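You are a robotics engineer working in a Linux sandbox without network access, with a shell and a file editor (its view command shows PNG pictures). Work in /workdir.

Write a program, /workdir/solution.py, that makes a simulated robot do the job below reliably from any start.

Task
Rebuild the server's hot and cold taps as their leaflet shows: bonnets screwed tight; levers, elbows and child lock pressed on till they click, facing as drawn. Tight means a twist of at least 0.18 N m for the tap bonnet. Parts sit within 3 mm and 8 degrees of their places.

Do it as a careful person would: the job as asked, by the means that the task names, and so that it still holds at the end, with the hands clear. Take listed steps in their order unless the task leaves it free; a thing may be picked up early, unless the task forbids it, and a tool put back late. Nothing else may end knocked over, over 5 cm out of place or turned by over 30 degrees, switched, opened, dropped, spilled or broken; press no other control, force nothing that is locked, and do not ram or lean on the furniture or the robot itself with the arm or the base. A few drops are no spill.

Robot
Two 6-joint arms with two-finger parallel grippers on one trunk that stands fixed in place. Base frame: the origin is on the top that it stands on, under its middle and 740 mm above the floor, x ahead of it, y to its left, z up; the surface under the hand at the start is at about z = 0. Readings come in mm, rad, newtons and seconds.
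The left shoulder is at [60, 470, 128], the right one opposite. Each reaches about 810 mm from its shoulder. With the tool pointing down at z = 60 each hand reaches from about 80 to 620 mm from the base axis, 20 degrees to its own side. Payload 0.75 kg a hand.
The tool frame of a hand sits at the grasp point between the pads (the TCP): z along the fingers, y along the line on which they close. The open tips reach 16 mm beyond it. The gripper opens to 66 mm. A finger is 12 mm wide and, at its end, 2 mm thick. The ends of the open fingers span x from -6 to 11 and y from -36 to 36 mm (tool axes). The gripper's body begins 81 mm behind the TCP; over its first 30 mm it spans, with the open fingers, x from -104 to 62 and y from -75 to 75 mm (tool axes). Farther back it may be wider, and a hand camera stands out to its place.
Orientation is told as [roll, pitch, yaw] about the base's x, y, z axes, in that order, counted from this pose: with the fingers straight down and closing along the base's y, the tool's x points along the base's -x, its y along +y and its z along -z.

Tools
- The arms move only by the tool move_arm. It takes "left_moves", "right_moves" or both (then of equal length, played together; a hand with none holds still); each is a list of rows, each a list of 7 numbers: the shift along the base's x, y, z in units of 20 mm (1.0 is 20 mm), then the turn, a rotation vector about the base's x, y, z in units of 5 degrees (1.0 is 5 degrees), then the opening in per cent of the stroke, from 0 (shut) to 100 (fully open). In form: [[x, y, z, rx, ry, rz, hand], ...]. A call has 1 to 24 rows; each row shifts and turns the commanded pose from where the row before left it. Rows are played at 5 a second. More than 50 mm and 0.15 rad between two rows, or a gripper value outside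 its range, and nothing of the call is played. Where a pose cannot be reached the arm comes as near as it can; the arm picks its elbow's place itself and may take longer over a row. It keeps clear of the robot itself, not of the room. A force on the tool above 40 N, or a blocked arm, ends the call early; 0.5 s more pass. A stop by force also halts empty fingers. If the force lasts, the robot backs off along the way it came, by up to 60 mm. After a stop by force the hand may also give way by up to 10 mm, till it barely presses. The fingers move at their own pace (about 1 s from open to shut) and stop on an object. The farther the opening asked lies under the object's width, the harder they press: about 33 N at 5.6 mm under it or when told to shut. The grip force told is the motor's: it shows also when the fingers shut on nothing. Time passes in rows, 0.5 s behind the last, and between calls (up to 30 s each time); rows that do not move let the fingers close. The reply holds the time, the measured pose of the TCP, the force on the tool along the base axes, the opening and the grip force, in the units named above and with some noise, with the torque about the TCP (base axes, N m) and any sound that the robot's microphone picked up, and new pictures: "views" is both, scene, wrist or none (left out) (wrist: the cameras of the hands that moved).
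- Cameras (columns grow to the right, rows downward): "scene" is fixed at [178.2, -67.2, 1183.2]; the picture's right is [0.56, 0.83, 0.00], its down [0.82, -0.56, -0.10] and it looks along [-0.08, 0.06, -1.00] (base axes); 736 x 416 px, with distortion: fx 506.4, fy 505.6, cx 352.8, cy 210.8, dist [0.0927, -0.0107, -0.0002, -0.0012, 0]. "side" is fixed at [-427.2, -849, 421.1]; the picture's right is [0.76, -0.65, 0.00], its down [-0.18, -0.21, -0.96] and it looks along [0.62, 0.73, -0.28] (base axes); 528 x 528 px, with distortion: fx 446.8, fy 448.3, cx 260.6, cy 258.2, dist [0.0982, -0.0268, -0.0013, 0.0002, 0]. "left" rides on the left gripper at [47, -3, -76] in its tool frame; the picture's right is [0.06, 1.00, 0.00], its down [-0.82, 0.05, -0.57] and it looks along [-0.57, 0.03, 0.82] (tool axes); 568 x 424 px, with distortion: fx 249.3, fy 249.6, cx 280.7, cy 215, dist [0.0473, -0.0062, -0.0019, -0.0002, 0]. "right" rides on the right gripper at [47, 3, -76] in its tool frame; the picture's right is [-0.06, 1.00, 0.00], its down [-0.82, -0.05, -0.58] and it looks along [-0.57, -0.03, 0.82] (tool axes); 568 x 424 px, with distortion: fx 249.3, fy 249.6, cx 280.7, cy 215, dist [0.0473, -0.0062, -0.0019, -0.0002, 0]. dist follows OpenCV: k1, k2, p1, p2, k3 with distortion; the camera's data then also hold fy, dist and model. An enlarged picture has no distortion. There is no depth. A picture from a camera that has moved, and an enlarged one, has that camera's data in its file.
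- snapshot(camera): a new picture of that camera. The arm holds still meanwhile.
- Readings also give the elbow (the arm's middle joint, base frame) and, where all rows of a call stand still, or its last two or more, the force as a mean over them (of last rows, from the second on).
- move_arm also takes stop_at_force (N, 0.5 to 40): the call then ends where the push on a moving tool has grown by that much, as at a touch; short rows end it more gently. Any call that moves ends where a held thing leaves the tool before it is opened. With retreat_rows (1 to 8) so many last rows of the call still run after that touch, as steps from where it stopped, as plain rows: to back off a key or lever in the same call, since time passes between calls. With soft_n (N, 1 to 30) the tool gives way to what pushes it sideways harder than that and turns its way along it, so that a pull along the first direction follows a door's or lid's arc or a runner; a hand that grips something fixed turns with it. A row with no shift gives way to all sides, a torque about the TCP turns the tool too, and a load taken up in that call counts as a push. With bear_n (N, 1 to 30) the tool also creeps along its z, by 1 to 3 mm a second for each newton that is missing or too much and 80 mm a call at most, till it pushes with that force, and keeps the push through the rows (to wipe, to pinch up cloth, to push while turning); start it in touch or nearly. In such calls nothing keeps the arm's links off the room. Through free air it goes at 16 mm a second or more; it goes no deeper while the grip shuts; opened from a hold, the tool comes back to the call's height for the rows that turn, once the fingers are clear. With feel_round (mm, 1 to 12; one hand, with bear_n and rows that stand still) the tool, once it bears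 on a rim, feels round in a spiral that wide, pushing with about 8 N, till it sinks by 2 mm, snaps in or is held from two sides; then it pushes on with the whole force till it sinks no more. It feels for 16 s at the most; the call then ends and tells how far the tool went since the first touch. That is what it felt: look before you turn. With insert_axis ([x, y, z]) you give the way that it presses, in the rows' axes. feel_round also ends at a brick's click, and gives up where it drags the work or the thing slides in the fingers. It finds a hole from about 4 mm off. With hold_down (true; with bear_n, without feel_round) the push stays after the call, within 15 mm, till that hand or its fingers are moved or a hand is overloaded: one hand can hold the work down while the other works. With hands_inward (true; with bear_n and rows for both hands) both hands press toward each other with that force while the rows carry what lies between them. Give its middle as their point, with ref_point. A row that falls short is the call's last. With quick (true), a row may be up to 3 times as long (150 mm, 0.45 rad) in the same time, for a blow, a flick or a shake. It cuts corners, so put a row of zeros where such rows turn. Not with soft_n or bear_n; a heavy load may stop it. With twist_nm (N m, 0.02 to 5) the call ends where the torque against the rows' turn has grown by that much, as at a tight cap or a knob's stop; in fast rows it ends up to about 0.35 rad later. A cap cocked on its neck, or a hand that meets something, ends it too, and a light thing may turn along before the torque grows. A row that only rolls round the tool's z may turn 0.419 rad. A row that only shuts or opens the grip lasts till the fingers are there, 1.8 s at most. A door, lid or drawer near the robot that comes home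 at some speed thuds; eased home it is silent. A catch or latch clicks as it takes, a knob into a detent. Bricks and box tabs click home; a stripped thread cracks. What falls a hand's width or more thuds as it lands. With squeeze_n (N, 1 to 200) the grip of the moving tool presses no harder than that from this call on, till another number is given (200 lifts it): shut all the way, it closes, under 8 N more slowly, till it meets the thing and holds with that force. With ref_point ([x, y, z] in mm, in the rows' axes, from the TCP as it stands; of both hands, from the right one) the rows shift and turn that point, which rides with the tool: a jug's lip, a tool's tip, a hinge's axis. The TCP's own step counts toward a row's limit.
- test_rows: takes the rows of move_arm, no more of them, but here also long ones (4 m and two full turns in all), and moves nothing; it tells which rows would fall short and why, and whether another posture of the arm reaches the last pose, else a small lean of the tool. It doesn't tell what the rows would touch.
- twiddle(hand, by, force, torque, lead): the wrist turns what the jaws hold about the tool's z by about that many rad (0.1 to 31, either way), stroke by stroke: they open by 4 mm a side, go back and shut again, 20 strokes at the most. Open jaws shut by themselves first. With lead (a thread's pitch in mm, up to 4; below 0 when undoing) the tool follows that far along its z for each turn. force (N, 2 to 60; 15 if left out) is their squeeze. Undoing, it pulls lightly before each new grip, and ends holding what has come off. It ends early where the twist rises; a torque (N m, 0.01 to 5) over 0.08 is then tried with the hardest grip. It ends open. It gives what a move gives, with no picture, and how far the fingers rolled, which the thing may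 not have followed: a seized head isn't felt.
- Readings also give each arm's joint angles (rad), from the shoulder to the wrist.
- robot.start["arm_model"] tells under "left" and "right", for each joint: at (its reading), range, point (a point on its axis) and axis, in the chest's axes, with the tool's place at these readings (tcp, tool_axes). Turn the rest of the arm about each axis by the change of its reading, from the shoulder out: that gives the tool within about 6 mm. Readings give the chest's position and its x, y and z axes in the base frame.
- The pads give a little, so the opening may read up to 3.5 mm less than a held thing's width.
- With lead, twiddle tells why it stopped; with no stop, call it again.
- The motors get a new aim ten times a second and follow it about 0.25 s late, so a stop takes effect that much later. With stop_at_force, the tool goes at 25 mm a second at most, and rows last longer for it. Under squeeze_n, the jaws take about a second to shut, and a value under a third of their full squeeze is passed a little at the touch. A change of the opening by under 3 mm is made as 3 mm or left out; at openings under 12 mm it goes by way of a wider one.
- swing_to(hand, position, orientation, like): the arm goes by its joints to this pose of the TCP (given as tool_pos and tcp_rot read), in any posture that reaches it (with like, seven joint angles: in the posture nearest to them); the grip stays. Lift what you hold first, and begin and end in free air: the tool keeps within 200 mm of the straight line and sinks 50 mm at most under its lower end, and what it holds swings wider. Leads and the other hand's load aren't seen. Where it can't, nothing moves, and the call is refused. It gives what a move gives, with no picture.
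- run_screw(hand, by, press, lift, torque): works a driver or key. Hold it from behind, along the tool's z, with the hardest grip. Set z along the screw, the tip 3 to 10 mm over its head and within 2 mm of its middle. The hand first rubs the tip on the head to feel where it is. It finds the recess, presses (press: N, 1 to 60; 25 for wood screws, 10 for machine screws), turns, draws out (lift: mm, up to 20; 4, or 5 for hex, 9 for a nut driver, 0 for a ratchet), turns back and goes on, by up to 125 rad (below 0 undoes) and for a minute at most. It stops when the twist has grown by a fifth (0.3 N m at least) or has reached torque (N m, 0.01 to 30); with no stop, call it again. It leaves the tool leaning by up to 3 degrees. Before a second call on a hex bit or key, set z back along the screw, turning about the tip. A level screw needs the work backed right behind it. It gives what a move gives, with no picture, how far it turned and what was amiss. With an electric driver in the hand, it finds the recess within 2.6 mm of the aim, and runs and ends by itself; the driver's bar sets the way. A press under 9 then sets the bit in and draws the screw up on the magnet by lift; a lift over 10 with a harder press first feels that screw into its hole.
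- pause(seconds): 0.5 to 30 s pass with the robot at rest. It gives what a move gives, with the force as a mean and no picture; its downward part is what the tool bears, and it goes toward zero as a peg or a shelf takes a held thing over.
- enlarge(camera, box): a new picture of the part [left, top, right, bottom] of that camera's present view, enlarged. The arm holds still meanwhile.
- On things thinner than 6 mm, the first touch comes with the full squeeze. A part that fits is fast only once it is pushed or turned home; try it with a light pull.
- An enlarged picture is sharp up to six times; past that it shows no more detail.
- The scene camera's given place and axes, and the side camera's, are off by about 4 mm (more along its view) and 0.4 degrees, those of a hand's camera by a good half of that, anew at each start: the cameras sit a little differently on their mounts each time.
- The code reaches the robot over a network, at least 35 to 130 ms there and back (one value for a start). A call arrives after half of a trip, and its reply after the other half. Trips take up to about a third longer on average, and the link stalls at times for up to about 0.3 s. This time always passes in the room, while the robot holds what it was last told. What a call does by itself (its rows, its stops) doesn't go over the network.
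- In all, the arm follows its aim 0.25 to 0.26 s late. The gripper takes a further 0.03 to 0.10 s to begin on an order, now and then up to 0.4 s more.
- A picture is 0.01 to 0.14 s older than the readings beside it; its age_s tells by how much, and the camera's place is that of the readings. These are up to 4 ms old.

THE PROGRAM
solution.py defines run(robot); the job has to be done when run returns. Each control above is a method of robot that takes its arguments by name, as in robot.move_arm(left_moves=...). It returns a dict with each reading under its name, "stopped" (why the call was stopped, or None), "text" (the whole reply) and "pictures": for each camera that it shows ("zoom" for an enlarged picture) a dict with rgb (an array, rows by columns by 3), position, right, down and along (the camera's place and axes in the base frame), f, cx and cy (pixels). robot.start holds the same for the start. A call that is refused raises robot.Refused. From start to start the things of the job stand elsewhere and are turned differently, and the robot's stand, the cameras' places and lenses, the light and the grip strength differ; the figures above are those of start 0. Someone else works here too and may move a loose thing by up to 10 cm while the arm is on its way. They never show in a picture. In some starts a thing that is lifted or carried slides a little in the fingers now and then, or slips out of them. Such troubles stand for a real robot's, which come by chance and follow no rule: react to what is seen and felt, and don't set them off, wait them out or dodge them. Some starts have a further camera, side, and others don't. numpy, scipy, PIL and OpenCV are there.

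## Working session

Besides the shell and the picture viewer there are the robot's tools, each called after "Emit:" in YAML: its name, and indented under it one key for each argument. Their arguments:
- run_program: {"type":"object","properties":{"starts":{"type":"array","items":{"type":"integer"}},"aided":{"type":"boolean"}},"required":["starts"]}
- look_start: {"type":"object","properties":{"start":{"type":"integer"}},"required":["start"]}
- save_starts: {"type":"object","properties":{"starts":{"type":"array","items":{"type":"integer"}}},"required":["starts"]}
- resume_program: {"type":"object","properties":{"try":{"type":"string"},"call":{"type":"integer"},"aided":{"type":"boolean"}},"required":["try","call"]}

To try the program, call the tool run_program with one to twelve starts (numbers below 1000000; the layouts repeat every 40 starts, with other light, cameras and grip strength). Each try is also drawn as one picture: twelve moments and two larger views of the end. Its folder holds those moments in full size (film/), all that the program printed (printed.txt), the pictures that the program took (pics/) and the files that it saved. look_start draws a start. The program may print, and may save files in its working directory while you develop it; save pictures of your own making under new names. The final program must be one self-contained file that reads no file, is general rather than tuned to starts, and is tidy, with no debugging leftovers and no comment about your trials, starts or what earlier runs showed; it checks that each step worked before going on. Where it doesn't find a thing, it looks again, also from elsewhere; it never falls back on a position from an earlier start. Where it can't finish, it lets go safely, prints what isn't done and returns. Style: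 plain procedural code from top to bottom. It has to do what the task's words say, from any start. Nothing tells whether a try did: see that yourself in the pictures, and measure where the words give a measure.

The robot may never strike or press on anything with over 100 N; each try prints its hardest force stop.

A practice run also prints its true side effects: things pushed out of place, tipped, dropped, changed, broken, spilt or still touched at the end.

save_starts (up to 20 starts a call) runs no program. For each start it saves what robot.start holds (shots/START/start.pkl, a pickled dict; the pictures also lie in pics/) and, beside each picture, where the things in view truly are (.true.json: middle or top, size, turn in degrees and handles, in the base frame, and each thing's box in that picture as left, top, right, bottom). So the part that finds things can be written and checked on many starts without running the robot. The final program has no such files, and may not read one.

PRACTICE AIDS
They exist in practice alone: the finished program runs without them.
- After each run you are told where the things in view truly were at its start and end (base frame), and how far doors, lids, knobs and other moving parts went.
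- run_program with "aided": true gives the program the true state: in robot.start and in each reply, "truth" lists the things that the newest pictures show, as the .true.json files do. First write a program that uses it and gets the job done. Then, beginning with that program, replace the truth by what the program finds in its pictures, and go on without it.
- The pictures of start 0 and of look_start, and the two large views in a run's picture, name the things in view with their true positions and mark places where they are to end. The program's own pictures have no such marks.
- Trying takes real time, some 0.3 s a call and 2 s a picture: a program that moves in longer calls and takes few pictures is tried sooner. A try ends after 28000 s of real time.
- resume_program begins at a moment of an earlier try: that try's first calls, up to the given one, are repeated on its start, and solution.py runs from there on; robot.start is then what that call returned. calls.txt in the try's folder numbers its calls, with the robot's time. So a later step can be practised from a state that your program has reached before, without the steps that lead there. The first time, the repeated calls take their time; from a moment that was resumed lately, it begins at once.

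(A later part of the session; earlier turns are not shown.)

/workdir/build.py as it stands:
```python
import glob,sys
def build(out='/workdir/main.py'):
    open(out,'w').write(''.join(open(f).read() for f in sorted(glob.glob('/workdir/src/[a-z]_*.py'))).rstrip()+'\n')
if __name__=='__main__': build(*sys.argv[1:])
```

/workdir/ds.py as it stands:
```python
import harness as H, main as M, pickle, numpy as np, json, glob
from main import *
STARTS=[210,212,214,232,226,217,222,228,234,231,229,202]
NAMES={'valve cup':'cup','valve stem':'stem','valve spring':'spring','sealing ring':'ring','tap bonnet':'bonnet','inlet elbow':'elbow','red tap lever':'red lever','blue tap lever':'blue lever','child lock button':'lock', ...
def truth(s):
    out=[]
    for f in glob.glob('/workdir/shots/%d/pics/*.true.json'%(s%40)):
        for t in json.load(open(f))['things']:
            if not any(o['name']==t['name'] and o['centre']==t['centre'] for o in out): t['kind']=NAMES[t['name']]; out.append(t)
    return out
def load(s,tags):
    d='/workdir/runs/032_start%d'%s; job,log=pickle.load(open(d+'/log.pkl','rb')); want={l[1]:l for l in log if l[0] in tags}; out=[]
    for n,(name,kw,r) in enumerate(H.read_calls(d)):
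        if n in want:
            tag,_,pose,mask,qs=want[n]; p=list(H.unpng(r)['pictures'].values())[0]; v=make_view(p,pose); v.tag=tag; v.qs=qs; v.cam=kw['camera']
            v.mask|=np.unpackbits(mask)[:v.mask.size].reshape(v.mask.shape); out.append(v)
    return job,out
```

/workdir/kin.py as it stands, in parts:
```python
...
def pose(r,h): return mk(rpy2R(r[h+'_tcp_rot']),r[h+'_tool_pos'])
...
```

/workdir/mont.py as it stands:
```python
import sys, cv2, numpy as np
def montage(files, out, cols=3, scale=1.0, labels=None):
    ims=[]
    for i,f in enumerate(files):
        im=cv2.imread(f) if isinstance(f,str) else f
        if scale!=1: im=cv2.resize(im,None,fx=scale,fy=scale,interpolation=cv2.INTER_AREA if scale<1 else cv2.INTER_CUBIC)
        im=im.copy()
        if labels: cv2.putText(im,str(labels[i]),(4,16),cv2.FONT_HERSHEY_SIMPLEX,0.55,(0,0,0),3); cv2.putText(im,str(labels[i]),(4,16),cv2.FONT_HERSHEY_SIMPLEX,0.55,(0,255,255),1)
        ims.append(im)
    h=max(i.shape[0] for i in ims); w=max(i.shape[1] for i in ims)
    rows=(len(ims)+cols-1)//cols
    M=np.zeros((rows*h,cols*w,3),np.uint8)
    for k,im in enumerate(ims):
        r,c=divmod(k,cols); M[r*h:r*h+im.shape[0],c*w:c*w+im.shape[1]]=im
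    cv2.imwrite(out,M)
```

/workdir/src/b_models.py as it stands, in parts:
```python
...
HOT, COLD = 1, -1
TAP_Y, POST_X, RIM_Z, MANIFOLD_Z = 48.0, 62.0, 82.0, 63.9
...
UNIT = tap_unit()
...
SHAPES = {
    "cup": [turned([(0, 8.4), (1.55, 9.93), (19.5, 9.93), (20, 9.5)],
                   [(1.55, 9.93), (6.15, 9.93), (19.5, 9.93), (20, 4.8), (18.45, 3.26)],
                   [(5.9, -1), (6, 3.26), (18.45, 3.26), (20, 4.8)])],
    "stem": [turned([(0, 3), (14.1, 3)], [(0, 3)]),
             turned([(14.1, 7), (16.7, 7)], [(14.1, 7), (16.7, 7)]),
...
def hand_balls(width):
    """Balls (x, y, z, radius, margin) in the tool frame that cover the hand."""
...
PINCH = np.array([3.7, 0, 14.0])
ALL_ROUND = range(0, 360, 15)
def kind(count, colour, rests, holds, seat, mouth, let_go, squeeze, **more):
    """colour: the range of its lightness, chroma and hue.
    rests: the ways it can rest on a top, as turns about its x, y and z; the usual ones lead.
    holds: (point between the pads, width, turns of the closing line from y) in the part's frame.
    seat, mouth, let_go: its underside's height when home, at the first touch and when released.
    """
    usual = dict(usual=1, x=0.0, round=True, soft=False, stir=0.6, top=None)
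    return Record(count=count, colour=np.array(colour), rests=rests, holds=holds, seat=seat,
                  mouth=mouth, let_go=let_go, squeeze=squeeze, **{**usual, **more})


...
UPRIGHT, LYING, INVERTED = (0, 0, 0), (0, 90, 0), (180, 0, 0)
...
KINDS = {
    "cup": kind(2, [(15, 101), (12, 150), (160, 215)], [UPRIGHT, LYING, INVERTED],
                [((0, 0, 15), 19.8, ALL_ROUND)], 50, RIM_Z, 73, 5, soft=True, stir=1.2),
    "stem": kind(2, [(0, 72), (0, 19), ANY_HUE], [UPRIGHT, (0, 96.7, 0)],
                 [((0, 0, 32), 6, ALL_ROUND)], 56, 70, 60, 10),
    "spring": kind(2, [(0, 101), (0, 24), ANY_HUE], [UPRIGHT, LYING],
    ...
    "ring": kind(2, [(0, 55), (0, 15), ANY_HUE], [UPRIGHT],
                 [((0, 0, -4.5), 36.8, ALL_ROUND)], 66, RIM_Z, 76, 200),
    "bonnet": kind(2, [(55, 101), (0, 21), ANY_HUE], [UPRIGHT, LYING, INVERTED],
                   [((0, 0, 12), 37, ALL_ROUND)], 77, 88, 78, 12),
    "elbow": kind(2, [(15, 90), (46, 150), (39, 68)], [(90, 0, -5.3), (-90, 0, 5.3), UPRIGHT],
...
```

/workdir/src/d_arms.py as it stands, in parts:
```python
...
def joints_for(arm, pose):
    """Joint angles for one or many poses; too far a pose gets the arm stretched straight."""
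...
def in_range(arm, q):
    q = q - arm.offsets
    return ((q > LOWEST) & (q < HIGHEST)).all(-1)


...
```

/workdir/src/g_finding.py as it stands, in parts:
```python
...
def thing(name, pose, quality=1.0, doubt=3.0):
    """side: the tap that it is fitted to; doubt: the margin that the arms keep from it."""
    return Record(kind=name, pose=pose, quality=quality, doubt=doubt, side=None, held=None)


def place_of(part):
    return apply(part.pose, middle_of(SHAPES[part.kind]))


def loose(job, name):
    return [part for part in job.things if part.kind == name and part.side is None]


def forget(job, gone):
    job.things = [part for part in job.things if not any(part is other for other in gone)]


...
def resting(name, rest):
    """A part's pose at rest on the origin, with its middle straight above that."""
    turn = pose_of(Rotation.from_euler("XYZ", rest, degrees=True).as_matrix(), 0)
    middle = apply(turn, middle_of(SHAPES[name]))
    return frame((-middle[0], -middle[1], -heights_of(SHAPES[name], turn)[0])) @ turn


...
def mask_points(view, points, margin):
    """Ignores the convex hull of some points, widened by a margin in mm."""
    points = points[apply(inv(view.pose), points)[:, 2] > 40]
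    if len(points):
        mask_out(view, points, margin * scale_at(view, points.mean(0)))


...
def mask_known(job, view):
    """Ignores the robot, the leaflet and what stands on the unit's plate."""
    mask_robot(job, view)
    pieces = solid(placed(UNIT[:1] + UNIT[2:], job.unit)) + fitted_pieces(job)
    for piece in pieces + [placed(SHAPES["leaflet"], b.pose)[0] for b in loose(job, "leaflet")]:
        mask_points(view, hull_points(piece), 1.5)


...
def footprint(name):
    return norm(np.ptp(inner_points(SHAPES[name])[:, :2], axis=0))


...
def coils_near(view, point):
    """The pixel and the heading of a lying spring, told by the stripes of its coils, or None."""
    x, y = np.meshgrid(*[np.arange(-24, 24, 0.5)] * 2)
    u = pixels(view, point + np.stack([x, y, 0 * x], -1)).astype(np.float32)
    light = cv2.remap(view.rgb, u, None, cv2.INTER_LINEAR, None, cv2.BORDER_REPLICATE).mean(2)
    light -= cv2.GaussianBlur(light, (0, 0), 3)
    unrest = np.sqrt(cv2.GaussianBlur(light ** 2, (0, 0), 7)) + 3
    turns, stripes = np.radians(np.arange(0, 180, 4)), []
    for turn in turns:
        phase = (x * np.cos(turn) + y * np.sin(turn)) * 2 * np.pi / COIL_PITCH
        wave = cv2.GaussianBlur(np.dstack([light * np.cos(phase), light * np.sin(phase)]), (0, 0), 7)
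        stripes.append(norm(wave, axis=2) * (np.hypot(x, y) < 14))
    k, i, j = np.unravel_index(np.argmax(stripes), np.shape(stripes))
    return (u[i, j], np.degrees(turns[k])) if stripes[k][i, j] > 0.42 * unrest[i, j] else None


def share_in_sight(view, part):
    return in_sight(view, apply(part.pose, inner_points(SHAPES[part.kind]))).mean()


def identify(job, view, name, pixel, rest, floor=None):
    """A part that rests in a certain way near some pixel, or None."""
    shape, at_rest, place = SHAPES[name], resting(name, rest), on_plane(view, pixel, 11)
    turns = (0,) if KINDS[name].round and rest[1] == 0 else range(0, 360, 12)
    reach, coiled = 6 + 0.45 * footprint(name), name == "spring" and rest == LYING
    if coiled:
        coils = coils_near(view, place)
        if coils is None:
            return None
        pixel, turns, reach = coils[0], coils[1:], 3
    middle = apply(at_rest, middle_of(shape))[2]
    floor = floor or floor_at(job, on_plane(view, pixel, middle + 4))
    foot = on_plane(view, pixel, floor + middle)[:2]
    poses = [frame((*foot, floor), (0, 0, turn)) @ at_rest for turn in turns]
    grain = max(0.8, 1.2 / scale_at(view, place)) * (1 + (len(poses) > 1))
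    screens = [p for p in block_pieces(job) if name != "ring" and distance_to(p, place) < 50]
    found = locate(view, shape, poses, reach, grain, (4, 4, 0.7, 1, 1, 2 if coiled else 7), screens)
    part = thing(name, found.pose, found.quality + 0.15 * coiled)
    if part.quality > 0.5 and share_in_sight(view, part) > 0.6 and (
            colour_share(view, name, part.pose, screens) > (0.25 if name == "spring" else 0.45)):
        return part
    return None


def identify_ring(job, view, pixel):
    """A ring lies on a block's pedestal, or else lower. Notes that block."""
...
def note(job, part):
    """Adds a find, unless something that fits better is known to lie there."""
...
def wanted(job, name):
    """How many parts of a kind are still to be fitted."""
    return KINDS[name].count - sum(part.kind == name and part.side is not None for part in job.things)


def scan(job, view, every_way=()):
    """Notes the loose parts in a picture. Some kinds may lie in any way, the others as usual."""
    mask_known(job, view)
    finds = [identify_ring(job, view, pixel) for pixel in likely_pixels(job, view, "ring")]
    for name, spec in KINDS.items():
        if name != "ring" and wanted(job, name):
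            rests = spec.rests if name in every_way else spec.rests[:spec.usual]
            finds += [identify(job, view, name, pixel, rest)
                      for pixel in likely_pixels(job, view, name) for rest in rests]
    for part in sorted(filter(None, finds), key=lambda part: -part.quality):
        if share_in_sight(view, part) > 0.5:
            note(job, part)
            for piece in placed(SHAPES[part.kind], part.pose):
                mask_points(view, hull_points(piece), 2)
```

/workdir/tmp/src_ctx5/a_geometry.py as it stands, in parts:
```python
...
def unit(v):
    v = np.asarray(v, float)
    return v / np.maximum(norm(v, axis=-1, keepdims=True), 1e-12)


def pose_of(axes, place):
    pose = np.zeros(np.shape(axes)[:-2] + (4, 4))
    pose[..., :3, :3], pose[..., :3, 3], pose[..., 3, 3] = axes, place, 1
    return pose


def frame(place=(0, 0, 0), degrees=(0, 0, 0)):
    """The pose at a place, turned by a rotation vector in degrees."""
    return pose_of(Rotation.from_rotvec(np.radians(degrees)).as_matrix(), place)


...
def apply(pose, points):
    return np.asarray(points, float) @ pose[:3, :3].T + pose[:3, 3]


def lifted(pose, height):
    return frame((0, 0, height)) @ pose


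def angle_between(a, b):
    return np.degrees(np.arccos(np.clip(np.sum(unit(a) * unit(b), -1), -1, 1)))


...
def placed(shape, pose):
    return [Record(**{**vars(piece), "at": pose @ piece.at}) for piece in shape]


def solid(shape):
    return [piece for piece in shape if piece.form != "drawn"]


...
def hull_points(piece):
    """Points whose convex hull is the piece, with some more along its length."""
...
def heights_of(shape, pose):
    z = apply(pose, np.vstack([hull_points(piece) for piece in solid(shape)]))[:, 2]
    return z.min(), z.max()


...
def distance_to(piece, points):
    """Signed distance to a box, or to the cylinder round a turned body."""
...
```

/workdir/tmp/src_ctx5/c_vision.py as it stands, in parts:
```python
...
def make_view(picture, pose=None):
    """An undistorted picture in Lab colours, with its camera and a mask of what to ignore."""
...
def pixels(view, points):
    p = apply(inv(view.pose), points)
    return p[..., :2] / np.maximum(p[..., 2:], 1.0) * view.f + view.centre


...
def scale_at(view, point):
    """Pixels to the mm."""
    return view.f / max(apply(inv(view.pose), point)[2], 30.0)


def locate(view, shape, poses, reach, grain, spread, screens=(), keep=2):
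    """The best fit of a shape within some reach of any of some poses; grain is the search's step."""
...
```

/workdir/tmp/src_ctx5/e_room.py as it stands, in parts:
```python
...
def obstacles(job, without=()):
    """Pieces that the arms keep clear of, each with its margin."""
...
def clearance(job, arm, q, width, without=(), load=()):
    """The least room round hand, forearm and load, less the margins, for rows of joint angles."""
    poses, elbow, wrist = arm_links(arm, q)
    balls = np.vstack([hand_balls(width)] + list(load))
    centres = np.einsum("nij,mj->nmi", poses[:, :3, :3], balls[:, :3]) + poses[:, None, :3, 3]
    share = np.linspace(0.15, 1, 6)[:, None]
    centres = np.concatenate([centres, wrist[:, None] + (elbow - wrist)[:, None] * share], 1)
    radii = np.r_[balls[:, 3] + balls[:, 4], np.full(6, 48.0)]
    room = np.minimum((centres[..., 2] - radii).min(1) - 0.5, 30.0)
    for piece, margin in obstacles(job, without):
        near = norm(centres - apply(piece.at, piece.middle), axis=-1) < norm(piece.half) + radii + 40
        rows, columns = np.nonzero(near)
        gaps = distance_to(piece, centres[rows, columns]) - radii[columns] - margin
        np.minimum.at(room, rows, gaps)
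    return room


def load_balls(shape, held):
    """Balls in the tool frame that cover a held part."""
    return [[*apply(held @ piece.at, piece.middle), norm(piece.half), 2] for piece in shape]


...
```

```bash
cd /workdir && python - <<'E'
p='src/g_finding.py'; s=open(p).read()
s=s.replace("(0, 0), 7)) + 3","(0, 0), 7)) + 8").replace("> 0.42 * unrest","> 0.36 * unrest")
a=s.index('def scan(')
s=s[:a]+'''def scan(job, view):
    """Notes the loose parts in a picture. A kind that was dropped may lie in any way."""
    mask_known(job, view)
    finds = [identify_ring(job, view, pixel) for pixel in likely_pixels(job, view, "ring")]
    for name, spec in KINDS.items():
        if name != "ring" and wanted(job, name):
            rests = spec.rests if name in job.dropped else spec.rests[:spec.usual]
            finds += [identify(job, view, name, pixel, rest)
                      for pixel in likely_pixels(job, view, name) for rest in rests]
    for part in sorted(filter(None, finds), key=lambda part: -part.quality):
        if share_in_sight(view, part) > 0.5:
            part.quality += 0.2 * (norm(place_of(part) - view.pose[:3, 3]) < 330)
            note(job, part)
            for piece in placed(SHAPES[part.kind], part.pose):
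                mask_points(view, hull_points(piece), 2)
'''
s=s.replace('''    part = thing(name, found.pose, found.quality + 0.15 * coiled)
    if part.quality > 0.5 and''','''    part = thing(name, found.pose, found.quality + 0.15 * coiled)
    if rest not in KINDS[name].rests[:KINDS[name].usual]:
        part.quality *= 0.87
    if part.quality > 0.5 and''')
s=s.replace("scale_at(view, place)) * (1 + (len(poses) > 1))","scale_at(view, place)) * (1 + (len(poses) > 1))")
open(p,'w').write(s)
E
mv src/h_planning.py src/i_planning.py.old; mv src/i_handling.py src/j_handling.py.old; mv src/*.old tmp/
cat > src/h_planning.py <<'E'


# ---------------------------------------------------------------------------------- planning

ROOM_FOR_FINGERS = 11.0
RELAY_COST = 3.0


def seat_of(job, name, side, height=None, turn=0):
    """The pose of a fitted part, or of one held over its place."""
    spec = KINDS[name]
    height = spec.seat if height is None else height
    return job.unit @ frame((spec.x, side * TAP_Y, height), (0, 0, turn))


def nearest_arm(job, point):
    return min(job.arms, key=lambda arm: norm(point - arm.shoulder))


def ways_to_hold(part):
    """Grips from above with a level closing line: the tool's poses in the part's frame."""
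    ways = []
    for rank, (point, width, turns) in enumerate(KINDS[part.kind].holds):
        for turn in turns:
            start = frame(point, (0, 0, turn))
            if abs((part.pose @ start)[2, 1]) > 0.2:
                continue
            for lean in np.arange(-180, 180, 7.5):
                grip = start @ frame(degrees=(0, lean, 0)) @ pose_of(FINGERS_DOWN, 0) @ frame(-PINCH)
                if (part.pose @ grip)[2, 2] < -0.55:
                    ways.append(Record(grip=grip, width=width, lean=lean, point=point, rank=rank))
    return ways


def posture_costs(job, arm, poses, width, without, rise):
    """How awkward it is to come down to some tool poses; infinite where it can't be done."""
    low, high = joints_for(arm, poses), joints_for(arm, lifted(poses, rise))
    costs = np.full(len(poses), np.inf)
    ok = in_range(arm, low) & in_range(arm, high) & (high[:, 2] > 0.42)
    if ok.any():
        low, high = low[ok], high[ok]
        room = clearance(job, arm, np.vstack([low, (low + high) / 2, high]), width, without)
        room = room.reshape(3, -1)
        lean = angle_between(poses[ok, :3, 2], [0, 0, -1])
        cost = ((lean / 35) ** 2 + (low[:, 5] / 2.2) ** 2 + (low[:, 3] / 1.0) ** 2
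                + (np.maximum(0.8 - high[:, 2], 0) / 0.3) ** 2
                + np.maximum(low[:, 4] - 1.95, 0) * 3
                + 1.5 * np.exp(-np.maximum(room[0], 0) / 3)
                + 1.5 * np.exp(-np.maximum(room[2], 0) / 6))
        costs[ok] = np.where(room.min(0) > 0, cost, np.inf)
    return costs


def hover_height(part, way):
    """How far over its grip the hand stops to look: clear of any part that may stand there."""
    top = heights_of(SHAPES[part.kind], part.pose)[1]
    return max(top + 25, 62) - apply(part.pose, way.point)[2]


def ways_to_pick(job, arm, part):
    """The grips that an arm can take on a part, each with its cost, the cheapest first."""
    ways = ways_to_hold(part)
    for rank in {way.rank for way in ways}:
        alike = [way for way in ways if way.rank == rank]
        costs = posture_costs(job, arm, part.pose @ np.array([way.grip for way in alike]),
                              alike[0].width + ROOM_FOR_FINGERS, [part], hover_height(part, alike[0]))
        for way, cost in zip(alike, costs):
            way.cost = cost + rank
    return sorted((way for way in ways if way.cost < np.inf), key=lambda way: way.cost)


def plan_move(job, arm, part, ways, target):
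    """The best of some grips from which the arm can bring a part to one of a target's poses."""
    best, tried = Record(cost=np.inf), set()
    for way in ways:
        if way.cost + target.extra.min() >= best.cost:
            break
        if KINDS[part.kind].round and (way.lean, way.rank) in tried:
            continue
        tried.add((way.lean, way.rank))
        cost = way.cost + goal_costs(job, arm, part, way.grip, way.width, target).min()
        if cost < best.cost:
            best = Record(cost=cost, arm=arm, part=part, way=way, target=target)
    return best


def goal_costs(job, arm, part, grip, width, target):
    return target.extra + posture_costs(job, arm, target.poses @ grip, width + 7, [part], target.rise)


def tap_target(job, name, side):
    """The poses in which a part may be let go on its tap; a wrong heading costs extra."""
    spec, turns = KINDS[name], np.arange(-180, 180, 15)
    return Record(side=side, poses=np.array([seat_of(job, name, side, spec.let_go, t) for t in turns]),
                  extra=np.where(spec.round | (turns == 0), 0, 2 + np.abs(turns) / 90),
                  rise=spec.clear + 14 - spec.let_go)


def plan_fitting(job, part, side):
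    target = tap_target(job, part.kind, side)
    return min((plan_move(job, arm, part, ways_to_pick(job, arm, part), target) for arm in job.arms),
               key=lambda plan: plan.cost)


def free_spots(job, part, side):
    """A few places on the top, well apart, where a part for some tap can be put down."""
    spots = np.array([(x, y, 0.0) for x in range(0, 460, 20) for y in range(-340, 341, 20)])
    room = np.min([distance_to(piece, spots + [0, 0, height]) for height in (5, 100)
                   for piece, _ in obstacles(job, [part])], 0) - footprint(part.kind) / 2
    far = [norm((spots - arm.shoulder)[:, :2], axis=1)
           for arm in (nearest_arm(job, place_of(part)),
                       nearest_arm(job, seat_of(job, part.kind, side)[:3, 3]))]
    costs = np.maximum(np.abs(np.array(far) - 380) - 90, 0).sum(0) + 3 * np.maximum(60 - room, 0)
    chosen = []
    for i in np.argsort(costs):
        if room[i] > 25 and len(chosen) < 3 and all(norm(spots[i] - s) > 90 for s in chosen):
            chosen.append(spots[i])
    return chosen


def plan_relay(job, part, side):
    """Where to put a part down so that it can be fitted, or turned upright, more easily."""
    name, spec, poses, extra = part.kind, KINDS[part.kind], [], []
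    ways = [ways_to_pick(job, arm, part) for arm in job.arms]
    stand_in = Record(**vars(part))
    planned = Record(**{**vars(job), "things": [t for t in job.things if t is not part]})
    for spot in free_spots(job, part, side) if any(ways) else ():
        for rest in spec.rests:
            upness = resting(name, rest)[2, 2]
            if not -0.5 < upness - part.pose[2, 2] < 1.5 or upness < -0.5:
                continue
            for turn in range(0, 360, 30):
                stand_in.pose = frame(spot, (0, 0, turn)) @ resting(name, rest)
                if turn == 0 or not (spec.round and rest == UPRIGHT):
                    onward = min(plan_fitting(planned, stand_in, side).cost, 20 - 5 * upness)
                poses.append(stand_in.pose)
                extra.append(RELAY_COST + onward)
    if not poses:
        return Record(cost=np.inf)
    target = Record(side=None, poses=np.array(poses), extra=np.array(extra), rise=40)
    return min((plan_move(job, arm, part, arm_ways, target) for arm, arm_ways in zip(job.arms, ways)),
               key=lambda plan: plan.cost)


def choose_plan(job, name, sides):
    """The next move for the parts of one kind: which of them goes to which tap, and how."""
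    parts = sorted(loose(job, name), key=lambda part: -part.quality)[:len(sides)]
    pairings = [[(part, side, plan_fitting(job, part, side)) for part, side in zip(parts, order)]
                for order in (sides, sides[::-1])[:len(sides)]]
    pairing = min(pairings, key=lambda pairs: sum(min(plan.cost, 9) for _, _, plan in pairs))
    for part, side, plan in sorted(pairing, key=lambda pair: pair[2].cost):
        if plan.cost > RELAY_COST + 2:
            plan = min(plan, plan_relay(job, part, side), key=lambda plan: plan.cost)
        if plan.cost < np.inf:
            return plan
    return None
E
python - <<'E'
p='/workdir/src/b_models.py'; s=open(p).read()
s=s.replace('''    usual = dict(usual=1, x=0.0, round=True, soft=False, stir=0.6, top=None)''','''    usual = dict(usual=1, x=0.0, round=True, soft=False, stir=0.6, top=None, clear=mouth)''')
s=s.replace('''[((0, 0, -4.5), 36.8, ALL_ROUND)], 66, RIM_Z, 76, 200),''','''[((0, 0, -4.5), 36.8, ALL_ROUND), ((0, 0, 2.9), 36.8, ALL_ROUND)],
                 66, RIM_Z, 76, 200, clear=108),''')
s=s.replace('''77, 88, 78, 12),''','''77, 88, 78, 12, clear=108),''')
open(p,'w').write(s)
E
python build.py; cat > t31.py <<'E'
from ds import *
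import time,sys,os
from multiprocessing import Pool
def things(s):
    f='tmp/things%d.pkl'%s
    if os.path.exists(f): return pickle.load(open(f,'rb'))
    job,vs=load(s,('scene','tile','close')); job.dropped=set()
    sc=vs[0]; f0=locate(sc,UNIT,[job.unit],15,2,(15,15,5,.5,.5,2)); fix=job.unit@inv(f0.pose); sc.pose=fix@sc.pose
    g=locate(sc,SHAPES['leaflet'],[frame((x,y,0),(0,0,a)) for x in (400,500) for y in (-150,0,150) for a in range(-12,13,3)],85,6,(15,15,.1,.01,.01,5),keep=5)
    job.things=[thing('leaflet',g.pose,doubt=10)]
    for v in vs[1:]:
        for a,(q,w) in zip(job.arms,v.qs): a.q=q
        if v.cam=='scene': v.pose=fix@v.pose
        scan(job,v)
    pickle.dump(job,open(f,'wb')); return job
STEPS=[(k,[HOT,COLD]) for k in('cup','stem','spring','ring','bonnet','elbow')]+[('red lever',[HOT]),('blue lever',[COLD]),('lock',[HOT])]
def one(s):
    job=things(s); t0=time.process_time(); out=[]; out.append(str([(p.kind,round(p.quality,2)) for p in job.things if p.quality<.66]))
    job.things=[p for p in job.things if p.quality>.6 or p.kind=='block']
    for name,sides in STEPS:
        sides=list(sides); o=name+':'
        for k in range(6):
            if not sides: break
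            if not loose(job,name): o+=' none'; break
            pl=choose_plan(job,name,sides)
            if pl is None: o+=' NOPLAN%s'%[place_of(p).round().astype(int).tolist() for p in loose(job,name)]; break
            c=goal_costs(job,pl.arm,pl.part,pl.way.grip,pl.way.width,pl.target); g=pl.target.poses[c.argmin()]
            l=[int(angle_between((T@pl.way.grip)[:3,2],[0,0,-1])) for T in (pl.part.pose,g)]
            o+=' %s%.1f(%d,%d%s)'%('' if pl.target.side else 'R',pl.cost,*l,'t' if pl.target.side and pl.target.extra[c.argmin()] else '')
            if pl.target.side: pl.part.side=pl.target.side; pl.part.pose=seat_of(job,name,pl.part.side,71 if name=='bonnet' else None); pl.part.doubt=0; sides.remove(pl.part.side)
            else: pl.part.pose=g
        out.append(o)
    return '%d %ds '%(s,time.process_time()-t0)+' | '.join(out)
if __name__=='__main__':
  with Pool(2) as p:
    for r in p.imap(one,STARTS): print(r)
E
timeout 560 python t31.py
```

```text
(no output)
```

```bash
cd /workdir && ls tmp/things*; cat > t32.py <<'E'
from t31 import *
import cProfile,pstats
job=things(210); print(len(obstacles(job)))
p=loose(job,'cup')[0]
t=time.time(); cProfile.run("pl=plan_fitting(job,p,HOT)",'tmp/prof'); print(time.time()-t,pl.cost); pstats.Stats('tmp/prof').sort_stats('cumtime').print_stats(12)
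E
timeout 200 python t32.py | cut -c1-150 | head -30
```

```text
tmp/things210.pkl
tmp/things212.pkl
tmp/things214.pkl
tmp/things217.pkl
tmp/things222.pkl
tmp/things226.pkl
tmp/things228.pkl
tmp/things232.pkl
tmp/things234.pkl
68
0.5695157051086426 0.63193506011566
Mon Dec 28 06:28:04 2026    tmp/prof

         66393 function calls (66377 primitive calls) in 0.568 seconds

   Ordered by: cumulative time
   List reduced from 191 to 12 due to restriction <12>

   ncalls  tottime  percall  cumtime  percall filename:lineno(function)
        1    0.000    0.000    0.568    0.568 {built-in method builtins.exec}
        1    0.000    0.000    0.568    0.568 <string>:1(<module>)
        1    0.000    0.000    0.568    0.568 /workdir/main.py:1231(plan_fitting)
      9/1    0.000    0.000    0.567    0.567 {built-in method builtins.min}
        3    0.000    0.000    0.567    0.189 /workdir/main.py:1233(<genexpr>)
        7    0.001    0.000    0.476    0.068 /workdir/main.py:1167(posture_costs)
        7    0.119    0.017    0.460    0.066 /workdir/main.py:748(clearance)
        2    0.001    0.000    0.446    0.223 /workdir/main.py:1192(ways_to_pick)
      840    0.167    0.000    0.167    0.000 {method 'reduce' of 'numpy.ufunc' objects}
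        2    0.000    0.000    0.121    0.061 /workdir/main.py:1204(plan_move)
        5    0.000    0.000    0.121    0.024 /workdir/main.py:1219(goal_costs)
```

```bash
cd /workdir && python - <<'E'
p='src/e_room.py'; s=open(p).read()
a=s.index('    for piece, margin in obstacles(job, without):'); b=s.index('def load_balls')
s=s[:a]+'''    low, high = centres.min(0), centres.max(0)
    for piece, margin in obstacles(job, without):
        middle = apply(piece.at, piece.middle)
        near = distance_to(piece, np.clip(middle, low, high)) < radii + 30 + norm(piece.half) / 2
        if near.any():
            gaps = distance_to(piece, centres[:, near]) - radii[near] - margin
            room = np.minimum(room, gaps.min(1))
    return room


'''+s[b:]
s=s.replace("        near = distance_to(piece, np.clip(middle, low, high)) < radii + 30 + norm(piece.half) / 2\n","        near = norm(np.clip(middle, low, high) - middle, axis=1) < norm(piece.half) + radii + 20\n")
open(p,'w').write(s)
p='src/h_planning.py'; s=open(p).read()
a=s.index('def plan_relay'); b=s.index('def choose_plan')
s=s[:a]+'''def plan_relay(job, part, side):
    """Where to put a part down so that it can be fitted, or stood upright, more easily."""
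    name, ways = part.kind, [ways_to_pick(job, arm, part) for arm in job.arms]
    stand_in, without = Record(**vars(part)), Record(**vars(job))
    forget(without, [part])
    best, spots = Record(cost=np.inf), free_spots(job, part, side)
    for rest in sorted(KINDS[name].rests, key=lambda rest: -resting(name, rest)[2, 2]):
        upness = resting(name, rest)[2, 2]
        if best.cost < 15 or not any(ways) or not spots or upness < -0.5:
            break
        target = Record(side=None, poses=[], extra=[], rise=40)
        for spot in spots if rest == UPRIGHT else spots[:1]:
            for turn in range(0, 360, 30):
                stand_in.pose = frame(spot, (0, 0, turn)) @ resting(name, rest)
                if turn == 0 or rest != UPRIGHT:
                    onward = min(plan_fitting(without, stand_in, side).cost, 12 - 4 * upness)
                target.poses.append(stand_in.pose)
                target.extra.append(RELAY_COST + onward)
        target.poses, target.extra = np.array(target.poses), np.array(target.extra)
        best = min([best] + [plan_move(job, arm, part, own, target) for arm, own in zip(job.arms, ways)],
                   key=lambda plan: plan.cost)
    return best


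'''+s[b:]
open(p,'w').write(s)
E
python build.py; timeout 200 python t32.py | cut -c1-150 | head -2;  timeout 560 python -u t31.py
```

```text
68
0.17634344100952148 0.63193506011566
210 13s [('block', 0.65), ('stem', np.float64(0.58)), ('block', 0.65)] | cup: 0.5(0,0) 0.6(7,7) | stem: 0.2(0,0) 1.1(22,22) | spring: 0.4(0,0) 2.9(22,22) | ring: 0.7(0,0) 0.8(0,0) | bonnet: 0.1(0,0) 0.2(0,0) | elbow: 6.8(45,45) 9.7(23,67) | red lever: 1.0(0,0) | blue lever: 3.9(30,30) | lock: 0.5(0,0)
212 14s [('block', 0.63), ('spring', np.float64(0.58))] | cup: 0.5(0,0) 0.5(0,0) | stem: 0.1(0,0) 0.1(0,0) | spring: 0.4(0,0) NOPLAN[[273, 7, 11]] | ring: 0.9(0,0) 1.1(0,0) | bonnet: 0.3(0,0) 0.3(7,7) | elbow: 6.4(45,45) 9.9(23,67) | red lever: 0.6(0,0) | blue lever: 0.7(7,7) | lock: 0.7(0,0)
214 14s [('block', 0.61), ('block', 0.64)] | cup: 0.5(0,0) 0.7(0,0) | stem: 0.1(0,0) NOPLAN[[270, 4, 30]] | spring: 0.2(0,0) 0.5(0,0) | ring: 1.0(0,0) 1.1(0,0) | bonnet: 0.1(0,0) 0.1(0,0) | elbow: 6.3(45,44) 8.5(37,52) | red lever: 0.9(0,0) | blue lever: 0.8(6,7) | lock: 0.7(0,0)
232 14s [('block', 0.65)] | cup: 0.5(0,0) 0.5(0,0) | stem: 0.3(7,7) 0.9(15,15) | spring: 0.4(0,0) 0.4(0,0) | ring: 0.8(0,0) 1.0(0,0) | bonnet: 0.1(0,0) 0.1(0,0) | elbow: 9.2(45,44t) R12.8(15,15) 6.7(45,44) | red lever: 2.9(22,22) | blue lever: 1.0(0,0) | lock: 0.6(0,0)
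226 9s [('block', 0.65), ('spring', np.float64(0.56)), ('stem', np.float64(0.55)), ('spring', np.float64(0.52)), ('spring', np.float64(0.52)), ('stem', np.float64(0.51))] | cup: 0.5(0,0) 0.5(0,0) | stem: 0.1(0,0) 0.1(0,0) | spring: 0.6(7,7) 10.7(0,90) | ring: 1.0(0,0) 1.5(15,15) | bonnet: 0.1(0,0) 0.3(7,7) | elbow: NOPLAN[[474, -4, 10]] | red lever: 2.4(22,22) | blue lever: 1.2(14,15) | lock: 2.6(30,30)
217 19s [('block', 0.47), ('block', 0.65)] | cup: 0.5(0,0) 0.5(0,0) | stem: 0.2(0,0) 0.6(15,14) | spring: 0.4(0,0) 0.5(7,7) | ring: 0.9(0,0) 1.2(0,0) | bonnet: 0.2(7,7) 0.6(14,14) | elbow: 11.6(37,52t) R11.4(5,5) 6.5(45,45) | red lever: 4.3(30,30) | blue lever: 1.4(7,7) | lock: 1.9(22,22)
222 15s [('block', 0.61), ('block', 0.64), ('spring', np.float64(0.52))] | cup: 0.6(7,7) 0.7(7,7) | stem: 0.1(0,0) 0.3(7,7) | spring: 0.5(7,7) R10.0(0,0) 5.8(22,67) | ring: 0.8(0,0) 1.3(8,7) | bonnet: 0.1(0,0) 0.3(7,7) | elbow: 7.3(38,52) 7.8(53,37) | red lever: R3.9(0,0) 1.0(0,0) | blue lever: 1.1(7,7) | lock: 0.5(0,0)
228 9s [('stem', np.float64(0.63))] | cup: 0.5(0,0) 0.6(7,7) | stem: 0.3(7,7) 0.6(15,15) | spring: 0.4(0,0) 0.5(7,7) | ring: 0.8(0,0) 1.4(7,7) | bonnet: 0.1(0,0) 0.2(7,7) | elbow: 7.9(45,44) 8.0(37,52) | red lever: 0.9(0,0) | blue lever: 4.4(30,30) | lock: 0.7(0,0)
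234 15s [('block', 0.65)] | cup: 0.5(0,0) 0.8(7,7) | stem: 0.1(0,0) 0.4(7,7) | spring: 0.4(0,0) NOPLAN[[328, -60, 11]] | ring: 0.9(0,0) 1.3(0,0) | bonnet: 0.2(0,0) 0.3(7,7) | elbow: 8.6(23,67) 9.5(38,52) | red lever: 1.1(0,0) | blue lever: 3.7(22,22t) | lock: 0.5(0,0)
231 14s [('block', 0.53), ('block', 0.64)] | cup: 0.5(0,0) 0.5(0,0) | stem: 0.1(0,0) 0.6(14,15) | spring: 0.4(0,0) 0.4(0,0) | ring: 0.7(1,0) 0.9(0,0) | bonnet: 0.1(0,0) 0.1(0,0) | elbow: 9.8(37,52t) R12.4(9,9) 7.2(45,45) | red lever: 0.7(7,7) | blue lever: 0.4(0,0) | lock: 1.5(15,15)
229 8s [('spring', np.float64(0.55)), ('block', 0.65)] | cup: 0.5(0,0) 0.6(0,0) | stem: 0.2(0,0) 0.2(0,0) | spring: 0.4(0,0) 0.4(0,0) | ring: 0.8(0,0) 1.0(0,0) | bonnet: 0.1(0,0) 0.1(0,0) | elbow: 9.1(30,60) 9.4(45,45t) | red lever: 0.9(0,0) | blue lever: 2.0(22,22) | lock: 0.5(0,0)
202 15s [] | cup: 0.5(0,0) 0.5(0,0) | stem: 0.1(0,0) 0.1(0,0) | spring: 0.4(0,0) 0.4(0,0) | ring: 0.8(1,0) 1.0(0,0) | bonnet: 0.1(0,0) 0.3(0,0) | elbow: R10.4(45,45) 1.1(7,7) R12.1(5,5) 6.9(45,45) | red lever: 1.3(7,7) | blue lever: 0.4(0,0) | lock: 0.7(7,7)
```

```bash
cd /workdir && cat > t33.py <<'E'
from ds import *
for s in range(40):
    st=pickle.load(open('shots/%d/start.pkl'%s,'rb')); v=make_view(st['pictures']['scene'])
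    f=locate(v,UNIT,[frame((x,y,0),(0,0,a)) for x in (200,340) for y in (-120,0,120) for a in (-8,0,8)],85,3,(15,15,.1,.01,.01,5),keep=3)
    tr=truth(s); o=[]
    lf=[t for t in tr if t['kind']=='leaflet']
    for t in tr:
        if t['kind'] in KINDS:
            p=apply(inv(f.pose),t['centre'])
            if -60<p[0]<260 and abs(p[1])<(135 if p[0]<125 else 220) and (p[0]<125 or lf and t['centre'][0]>lf[0]['centre'][0]-130): o.append('%s(%d,%d,%d%s)'%(t['kind'],p[0],p[1],t['foot_top_z'][0],' lying' if t['tilt']>45 and t['kind']!='elbow' else ''))
    print(s,len(tr),'unit',f.pose[:2,3].round().astype(int),'leaf',[(np.array(t['centre'][:2])-f.pose[:2,3]).round().astype(int).tolist() for t in lf],*o)
E
python t33.py
```

```text
0 16 unit [190  39] leaf []
1 16 unit [244  -9] leaf []
2 16 unit [285 -15] leaf []
3 16 unit [293  42] leaf [] stem(94,-128,0)
4 16 unit [241  89] leaf [] stem(63,-91,4)
5 16 unit [293  -6] leaf [] stem(29,80,4)
6 16 unit [242  -5] leaf []
7 16 unit [250  38] leaf [] stem(124,-83,0)
8 16 unit [291 -61] leaf []
9 16 unit [203 -13] leaf [[282, 4]] spring(112,64,0)
10 16 unit [289 -49] leaf [] spring(1,59,4)
11 16 unit [331 -59] leaf []
12 16 unit [243  -7] leaf [[254, -110]] cup(128,155,0) spring(27,16,4)
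13 16 unit [291 -56] leaf [] spring(-49,58,0)
14 16 unit [236 -12] leaf [] cup(116,-23,0) stem(32,19,4)
15 16 unit [239  -6] leaf []
16 16 unit [259  82] leaf []
17 16 unit [331  35] leaf []
18 16 unit [339  91] leaf [] stem(-57,-96,0)
19 16 unit [348 -12] leaf []
20 16 unit [288  39] leaf []
21 16 unit [243  -9] leaf []
22 16 unit [288 102] leaf [] spring(117,-4,-3 lying)
23 16 unit [247  37] leaf [] stem(27,-75,4)
24 16 unit [341 -14] leaf [] elbow(27,132,0)
25 16 unit [291  43] leaf []
26 16 unit [342  94] leaf [] spring(-51,-8,-3 lying) stem(-29,129,0) elbow(102,16,-1)
27 16 unit [293  34] leaf [] stem(12,-84,4)
28 16 unit [342 -58] leaf []
29 16 unit [199  -5] leaf [[303, -62]] stem(77,-123,0)
30 16 unit [228 -11] leaf []
31 16 unit [300  38] leaf []
32 16 unit [296  33] leaf [] stem(-7,-7,4)
33 16 unit [287 -55] leaf []
34 16 unit [293 -58] leaf [] spring(29,0,4) cup(-52,-30,0) spring(121,12,0)
35 16 unit [286 -66] leaf [] spring(29,75,4)
36 16 unit [294  46] leaf []
37 16 unit [290 -56] leaf []
38 16 unit [344  -8] leaf []
39 16 unit [296  37] leaf [] stem(84,0,4) elbow(-51,20,0)
```

```bash
cd /workdir && cat > t34.py <<'E'
from ds import *
from mont import montage
ims=[];lab=[]
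for s in (210,212,214,232,226,234):
    job,vs=load(s,('scene','tile')); sc=vs[0]; f=locate(sc,UNIT,[job.unit],15,2,(15,15,5,.5,.5,2)); fix=job.unit@inv(f.pose)
    k=2; xx,yy=np.meshgrid(np.arange(190,-90,-1/k),np.arange(140,-140,-1/k),indexing='ij'); Pn=apply(job.unit,np.stack([xx,yy,0*xx+8],-1)); out=np.zeros(xx.shape+(3,),np.uint8)
    for v in vs[1:]:
        v.pose=fix@v.pose; u=pixels(v,Pn).astype(np.float32); ok=(u>2).all(-1)&(u<np.array(v.size)-3).all(-1); im=cv2.remap(v.rgb,u,None,cv2.INTER_LINEAR); out[ok]=im[ok]
    ims.append(out[:,:,::-1]); lab.append(s); print(s,job.unit[:2,3].round())
    j=pickle.load(open('tmp/things%d.pkl'%s,'rb'))
    print([(p.kind,apply(inv(j.unit),place_of(p)).round().tolist()) for p in j.things if p.kind in KINDS and abs(apply(inv(j.unit),place_of(p))[1])<120 and apply(inv(j.unit),place_of(p))[0]>-60],[(inv(j.unit)@p.pose)[:2,3].round() for p in j.things if p.kind=='leaflet'])
montage(ims,'tmp/a.png',3,1,lab)
E
python t34.py
```

```text
210 [288. -60.]
[('cup', [156.0, 19.0, 10.0]), ('stem', [-35.0, 111.0, 26.0]), ('spring', [-2.0, 71.0, 11.0]), ('stem', [126.0, 111.0, 26.0]), ('stem', [91.0, 110.0, 26.0])] [array([232.,   0.])]
212 [244. -12.]
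[('spring', [28.0, 18.0, 11.0])] [array([160., -96.])]
214 [243. -14.]
[('cup', [110.0, -26.0, 10.0]), ('stem', [27.0, 17.0, 30.0])] [array([180.,   7.])]
232 [298.  42.]
[('elbow', [168.0, -39.0, 10.0]), ('stem', [186.0, -112.0, 26.0]), ('cup', [156.0, 59.0, 10.0]), ('stem', [-4.0, -15.0, 30.0])] [array([218.,  45.])]
226 [349.  91.]
[('elbow', [125.0, -96.0, 10.0]), ('spring', [-51.0, -1.0, 6.0])] [array([ 214., -102.])]
234 [297. -61.]
[('spring', [122.0, 15.0, 7.0]), ('red lever', [147.0, -105.0, 13.0]), ('spring', [31.0, 2.0, 11.0]), ('cup', [-52.0, -28.0, 10.0]), ('bonnet', [178.0, 12.0, 11.0])] [array([225., -48.])]
```

View /workdir/tmp/a.png

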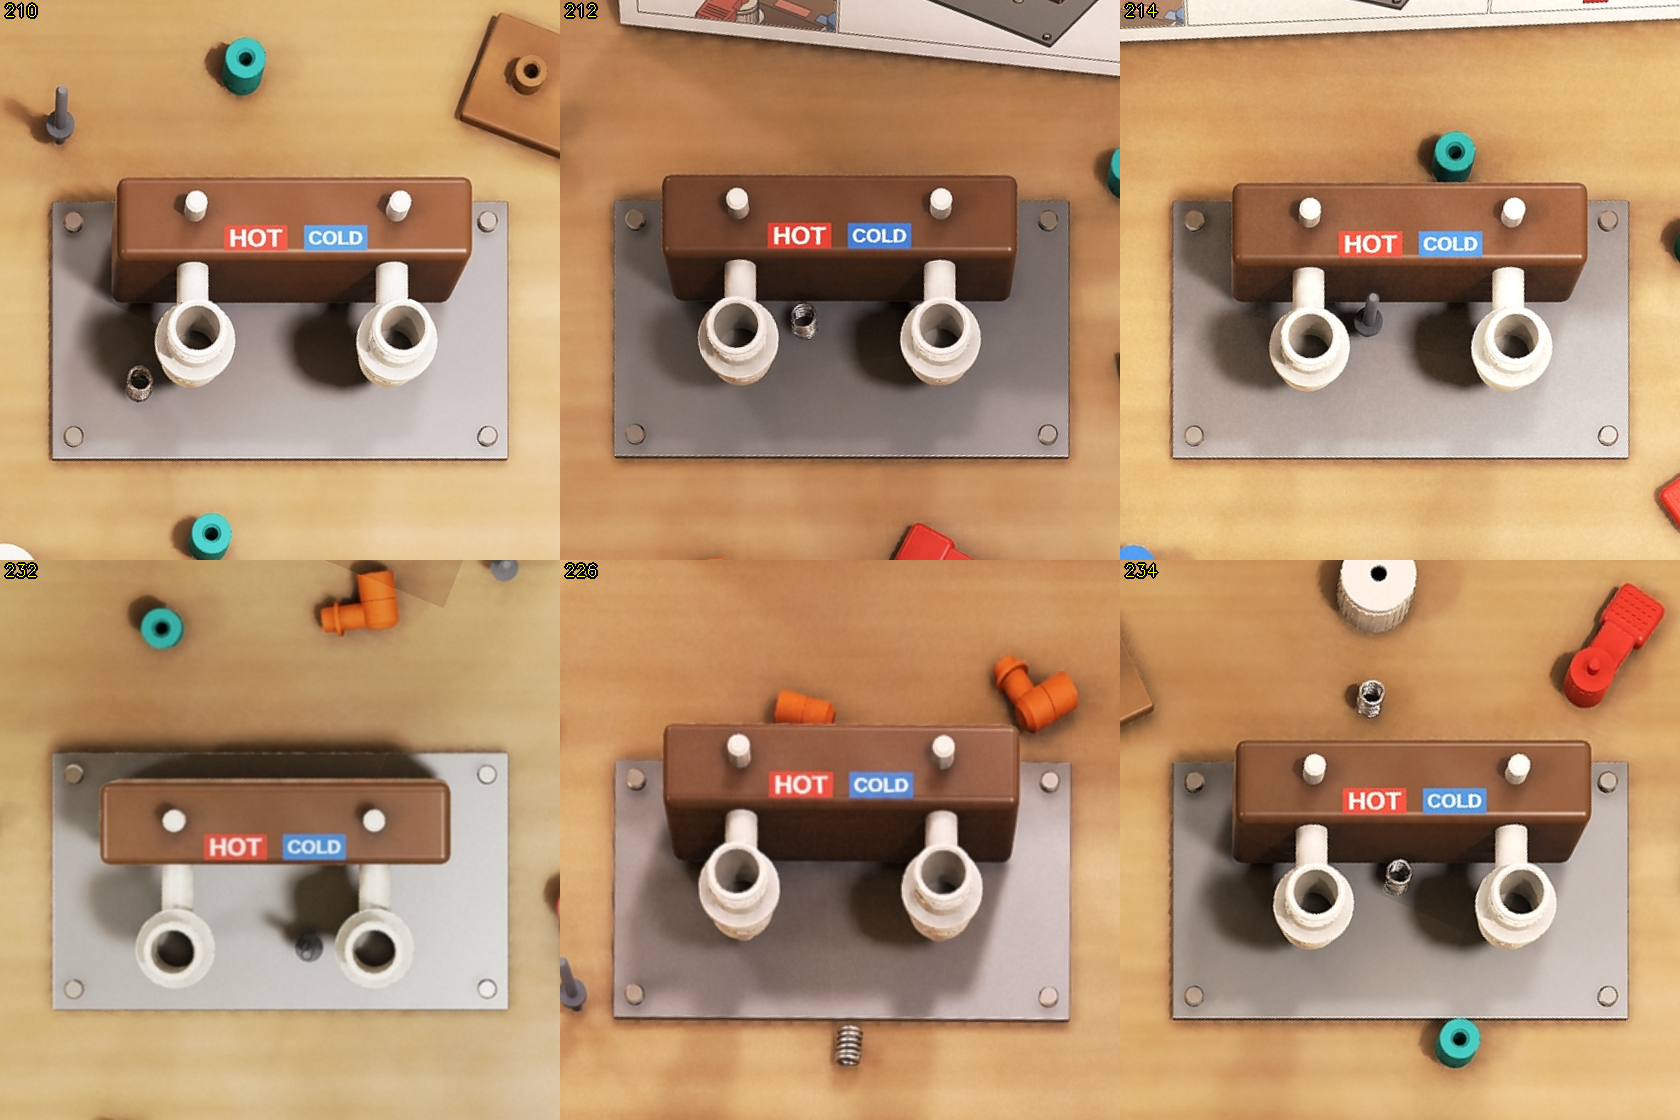

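```bash
cd /workdir && cat > t35.py <<'E'
from t31 import *
job=things(212); job.things=[]; U=job.unit
def room(poses,width,extra=()):
    b=hand_balls(width); c=np.einsum("nij,mj->nmi",poses[:,:3,:3],b[:,:3])+poses[:,None,:3,3]; r=(c[...,2]-b[:,3]).min(1)+3
    for p in solid(UNIT[:1]+UNIT[2:])+list(extra): r=np.minimum(r,(distance_to(p,c)-b[:,3]).min(1))
    return r
G=[(t,l,k) for t in range(0,360,10) for l in np.arange(-67.5,68,7.5) for k in (-30,-20,-10,0,10,20,30)]
R=np.array([frame(degrees=(0,0,t))@frame(degrees=(k,0,0))@frame(degrees=(0,l,0))@pose_of(FINGERS_DOWN,0)@frame(-PINCH) for t,l,k in G]); G=np.array(G)
for name,x,y,z,w in [('spring',28,18,15,13),('spring',31,2,15,13),('spring',29,75,15,13),('spring',-2,71,15,13),('stem',27,17,36,6),('stem',27,17,50,6),('stem',63,-95,36,6),('stem',63,-95,50,6),('stem',29,80,50,6),('stem',88,0,36,6),('stem',88,0,50,6)]:
    r=room(frame((x,y,z))@R,w+6); o=[]
    for k in (0,10,20,30):
        for L in (31,70):
            m=(np.abs(G[:,2])==k)&(np.abs(G[:,1])<L); i=np.nonzero(m)[0][r[m].argmax()]; o.append('%.1f(%d,%d,%d)'%(r[i],*G[i]))
    print(name,x,y,z,*o)
E
python t35.py
```

```text
spring 28 18 15 -7.1(220,22,0) -1.2(20,-67,0) -3.0(60,-30,-10) -2.8(10,-67,10) 0.3(250,22,20) 0.3(250,22,20) 1.2(270,0,30) 1.2(270,0,30)
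spring 31 2 15 -4.4(180,7,0) -1.9(0,-67,0) -5.0(220,15,10) -2.0(0,-67,10) -2.7(120,15,-20) -0.7(350,-67,20) -1.8(90,0,-30) 0.5(20,-60,-30)
spring 29 75 15 -1.3(130,30,0) 1.3(320,-60,0) -0.6(140,30,10) 3.0(330,-60,-10) 1.9(150,30,20) 3.0(330,-60,-20) 4.6(170,22,30) 4.6(170,22,30)
spring -2 71 15 6.4(90,30,0) 6.7(270,-60,0) 7.2(100,30,-10) 7.6(280,-60,10) 6.7(110,30,-20) 7.8(290,-60,20) 7.3(110,30,-30) 8.1(300,-60,30)
stem 27 17 36 0.4(230,22,0) 0.4(230,22,0) 1.6(0,-7,10) 1.6(0,-7,10) 3.9(260,22,20) 3.9(260,22,20) 5.2(260,22,30) 5.2(260,22,30)
stem 27 17 50 4.5(180,-7,0) 4.5(180,-7,0) 5.7(180,0,-10) 5.7(180,0,-10) 6.9(180,7,-20) 6.9(180,7,-20) 5.4(250,30,30) 5.5(70,-37,-30)
stem 63 -95 36 5.3(270,30,0) 6.9(90,-67,0) 5.3(270,30,-10) 6.9(90,-67,-10) 5.3(270,30,-20) 6.9(90,-67,-20) 5.3(270,30,-30) 6.9(90,-67,-30)
stem 63 -95 50 5.3(270,30,0) 6.9(90,-67,0) 5.3(270,30,-10) 6.9(90,-67,-10) 5.3(270,30,-20) 6.9(90,-67,-20) 5.3(270,30,-30) 6.9(90,-67,-30)
stem 29 80 50 4.5(170,-7,0) 5.7(330,-67,0) 6.7(170,7,10) 6.7(170,7,10) 7.0(350,-30,-20) 7.0(350,-30,-20) 6.9(170,30,30) 7.5(350,-45,-30)
stem 88 0 36 3.4(0,30,0) 5.0(180,-67,0) 3.4(0,30,-10) 5.0(180,-67,-10) 3.4(0,30,-20) 5.0(180,-67,-20) 3.4(0,30,-30) 5.0(180,-67,-30)
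stem 88 0 50 3.4(0,30,0) 5.0(180,-67,0) 3.4(0,30,-10) 5.0(180,-67,-10) 3.4(0,30,-20) 5.0(180,-67,-20) 3.4(0,30,-30) 5.0(180,-67,-30)
```

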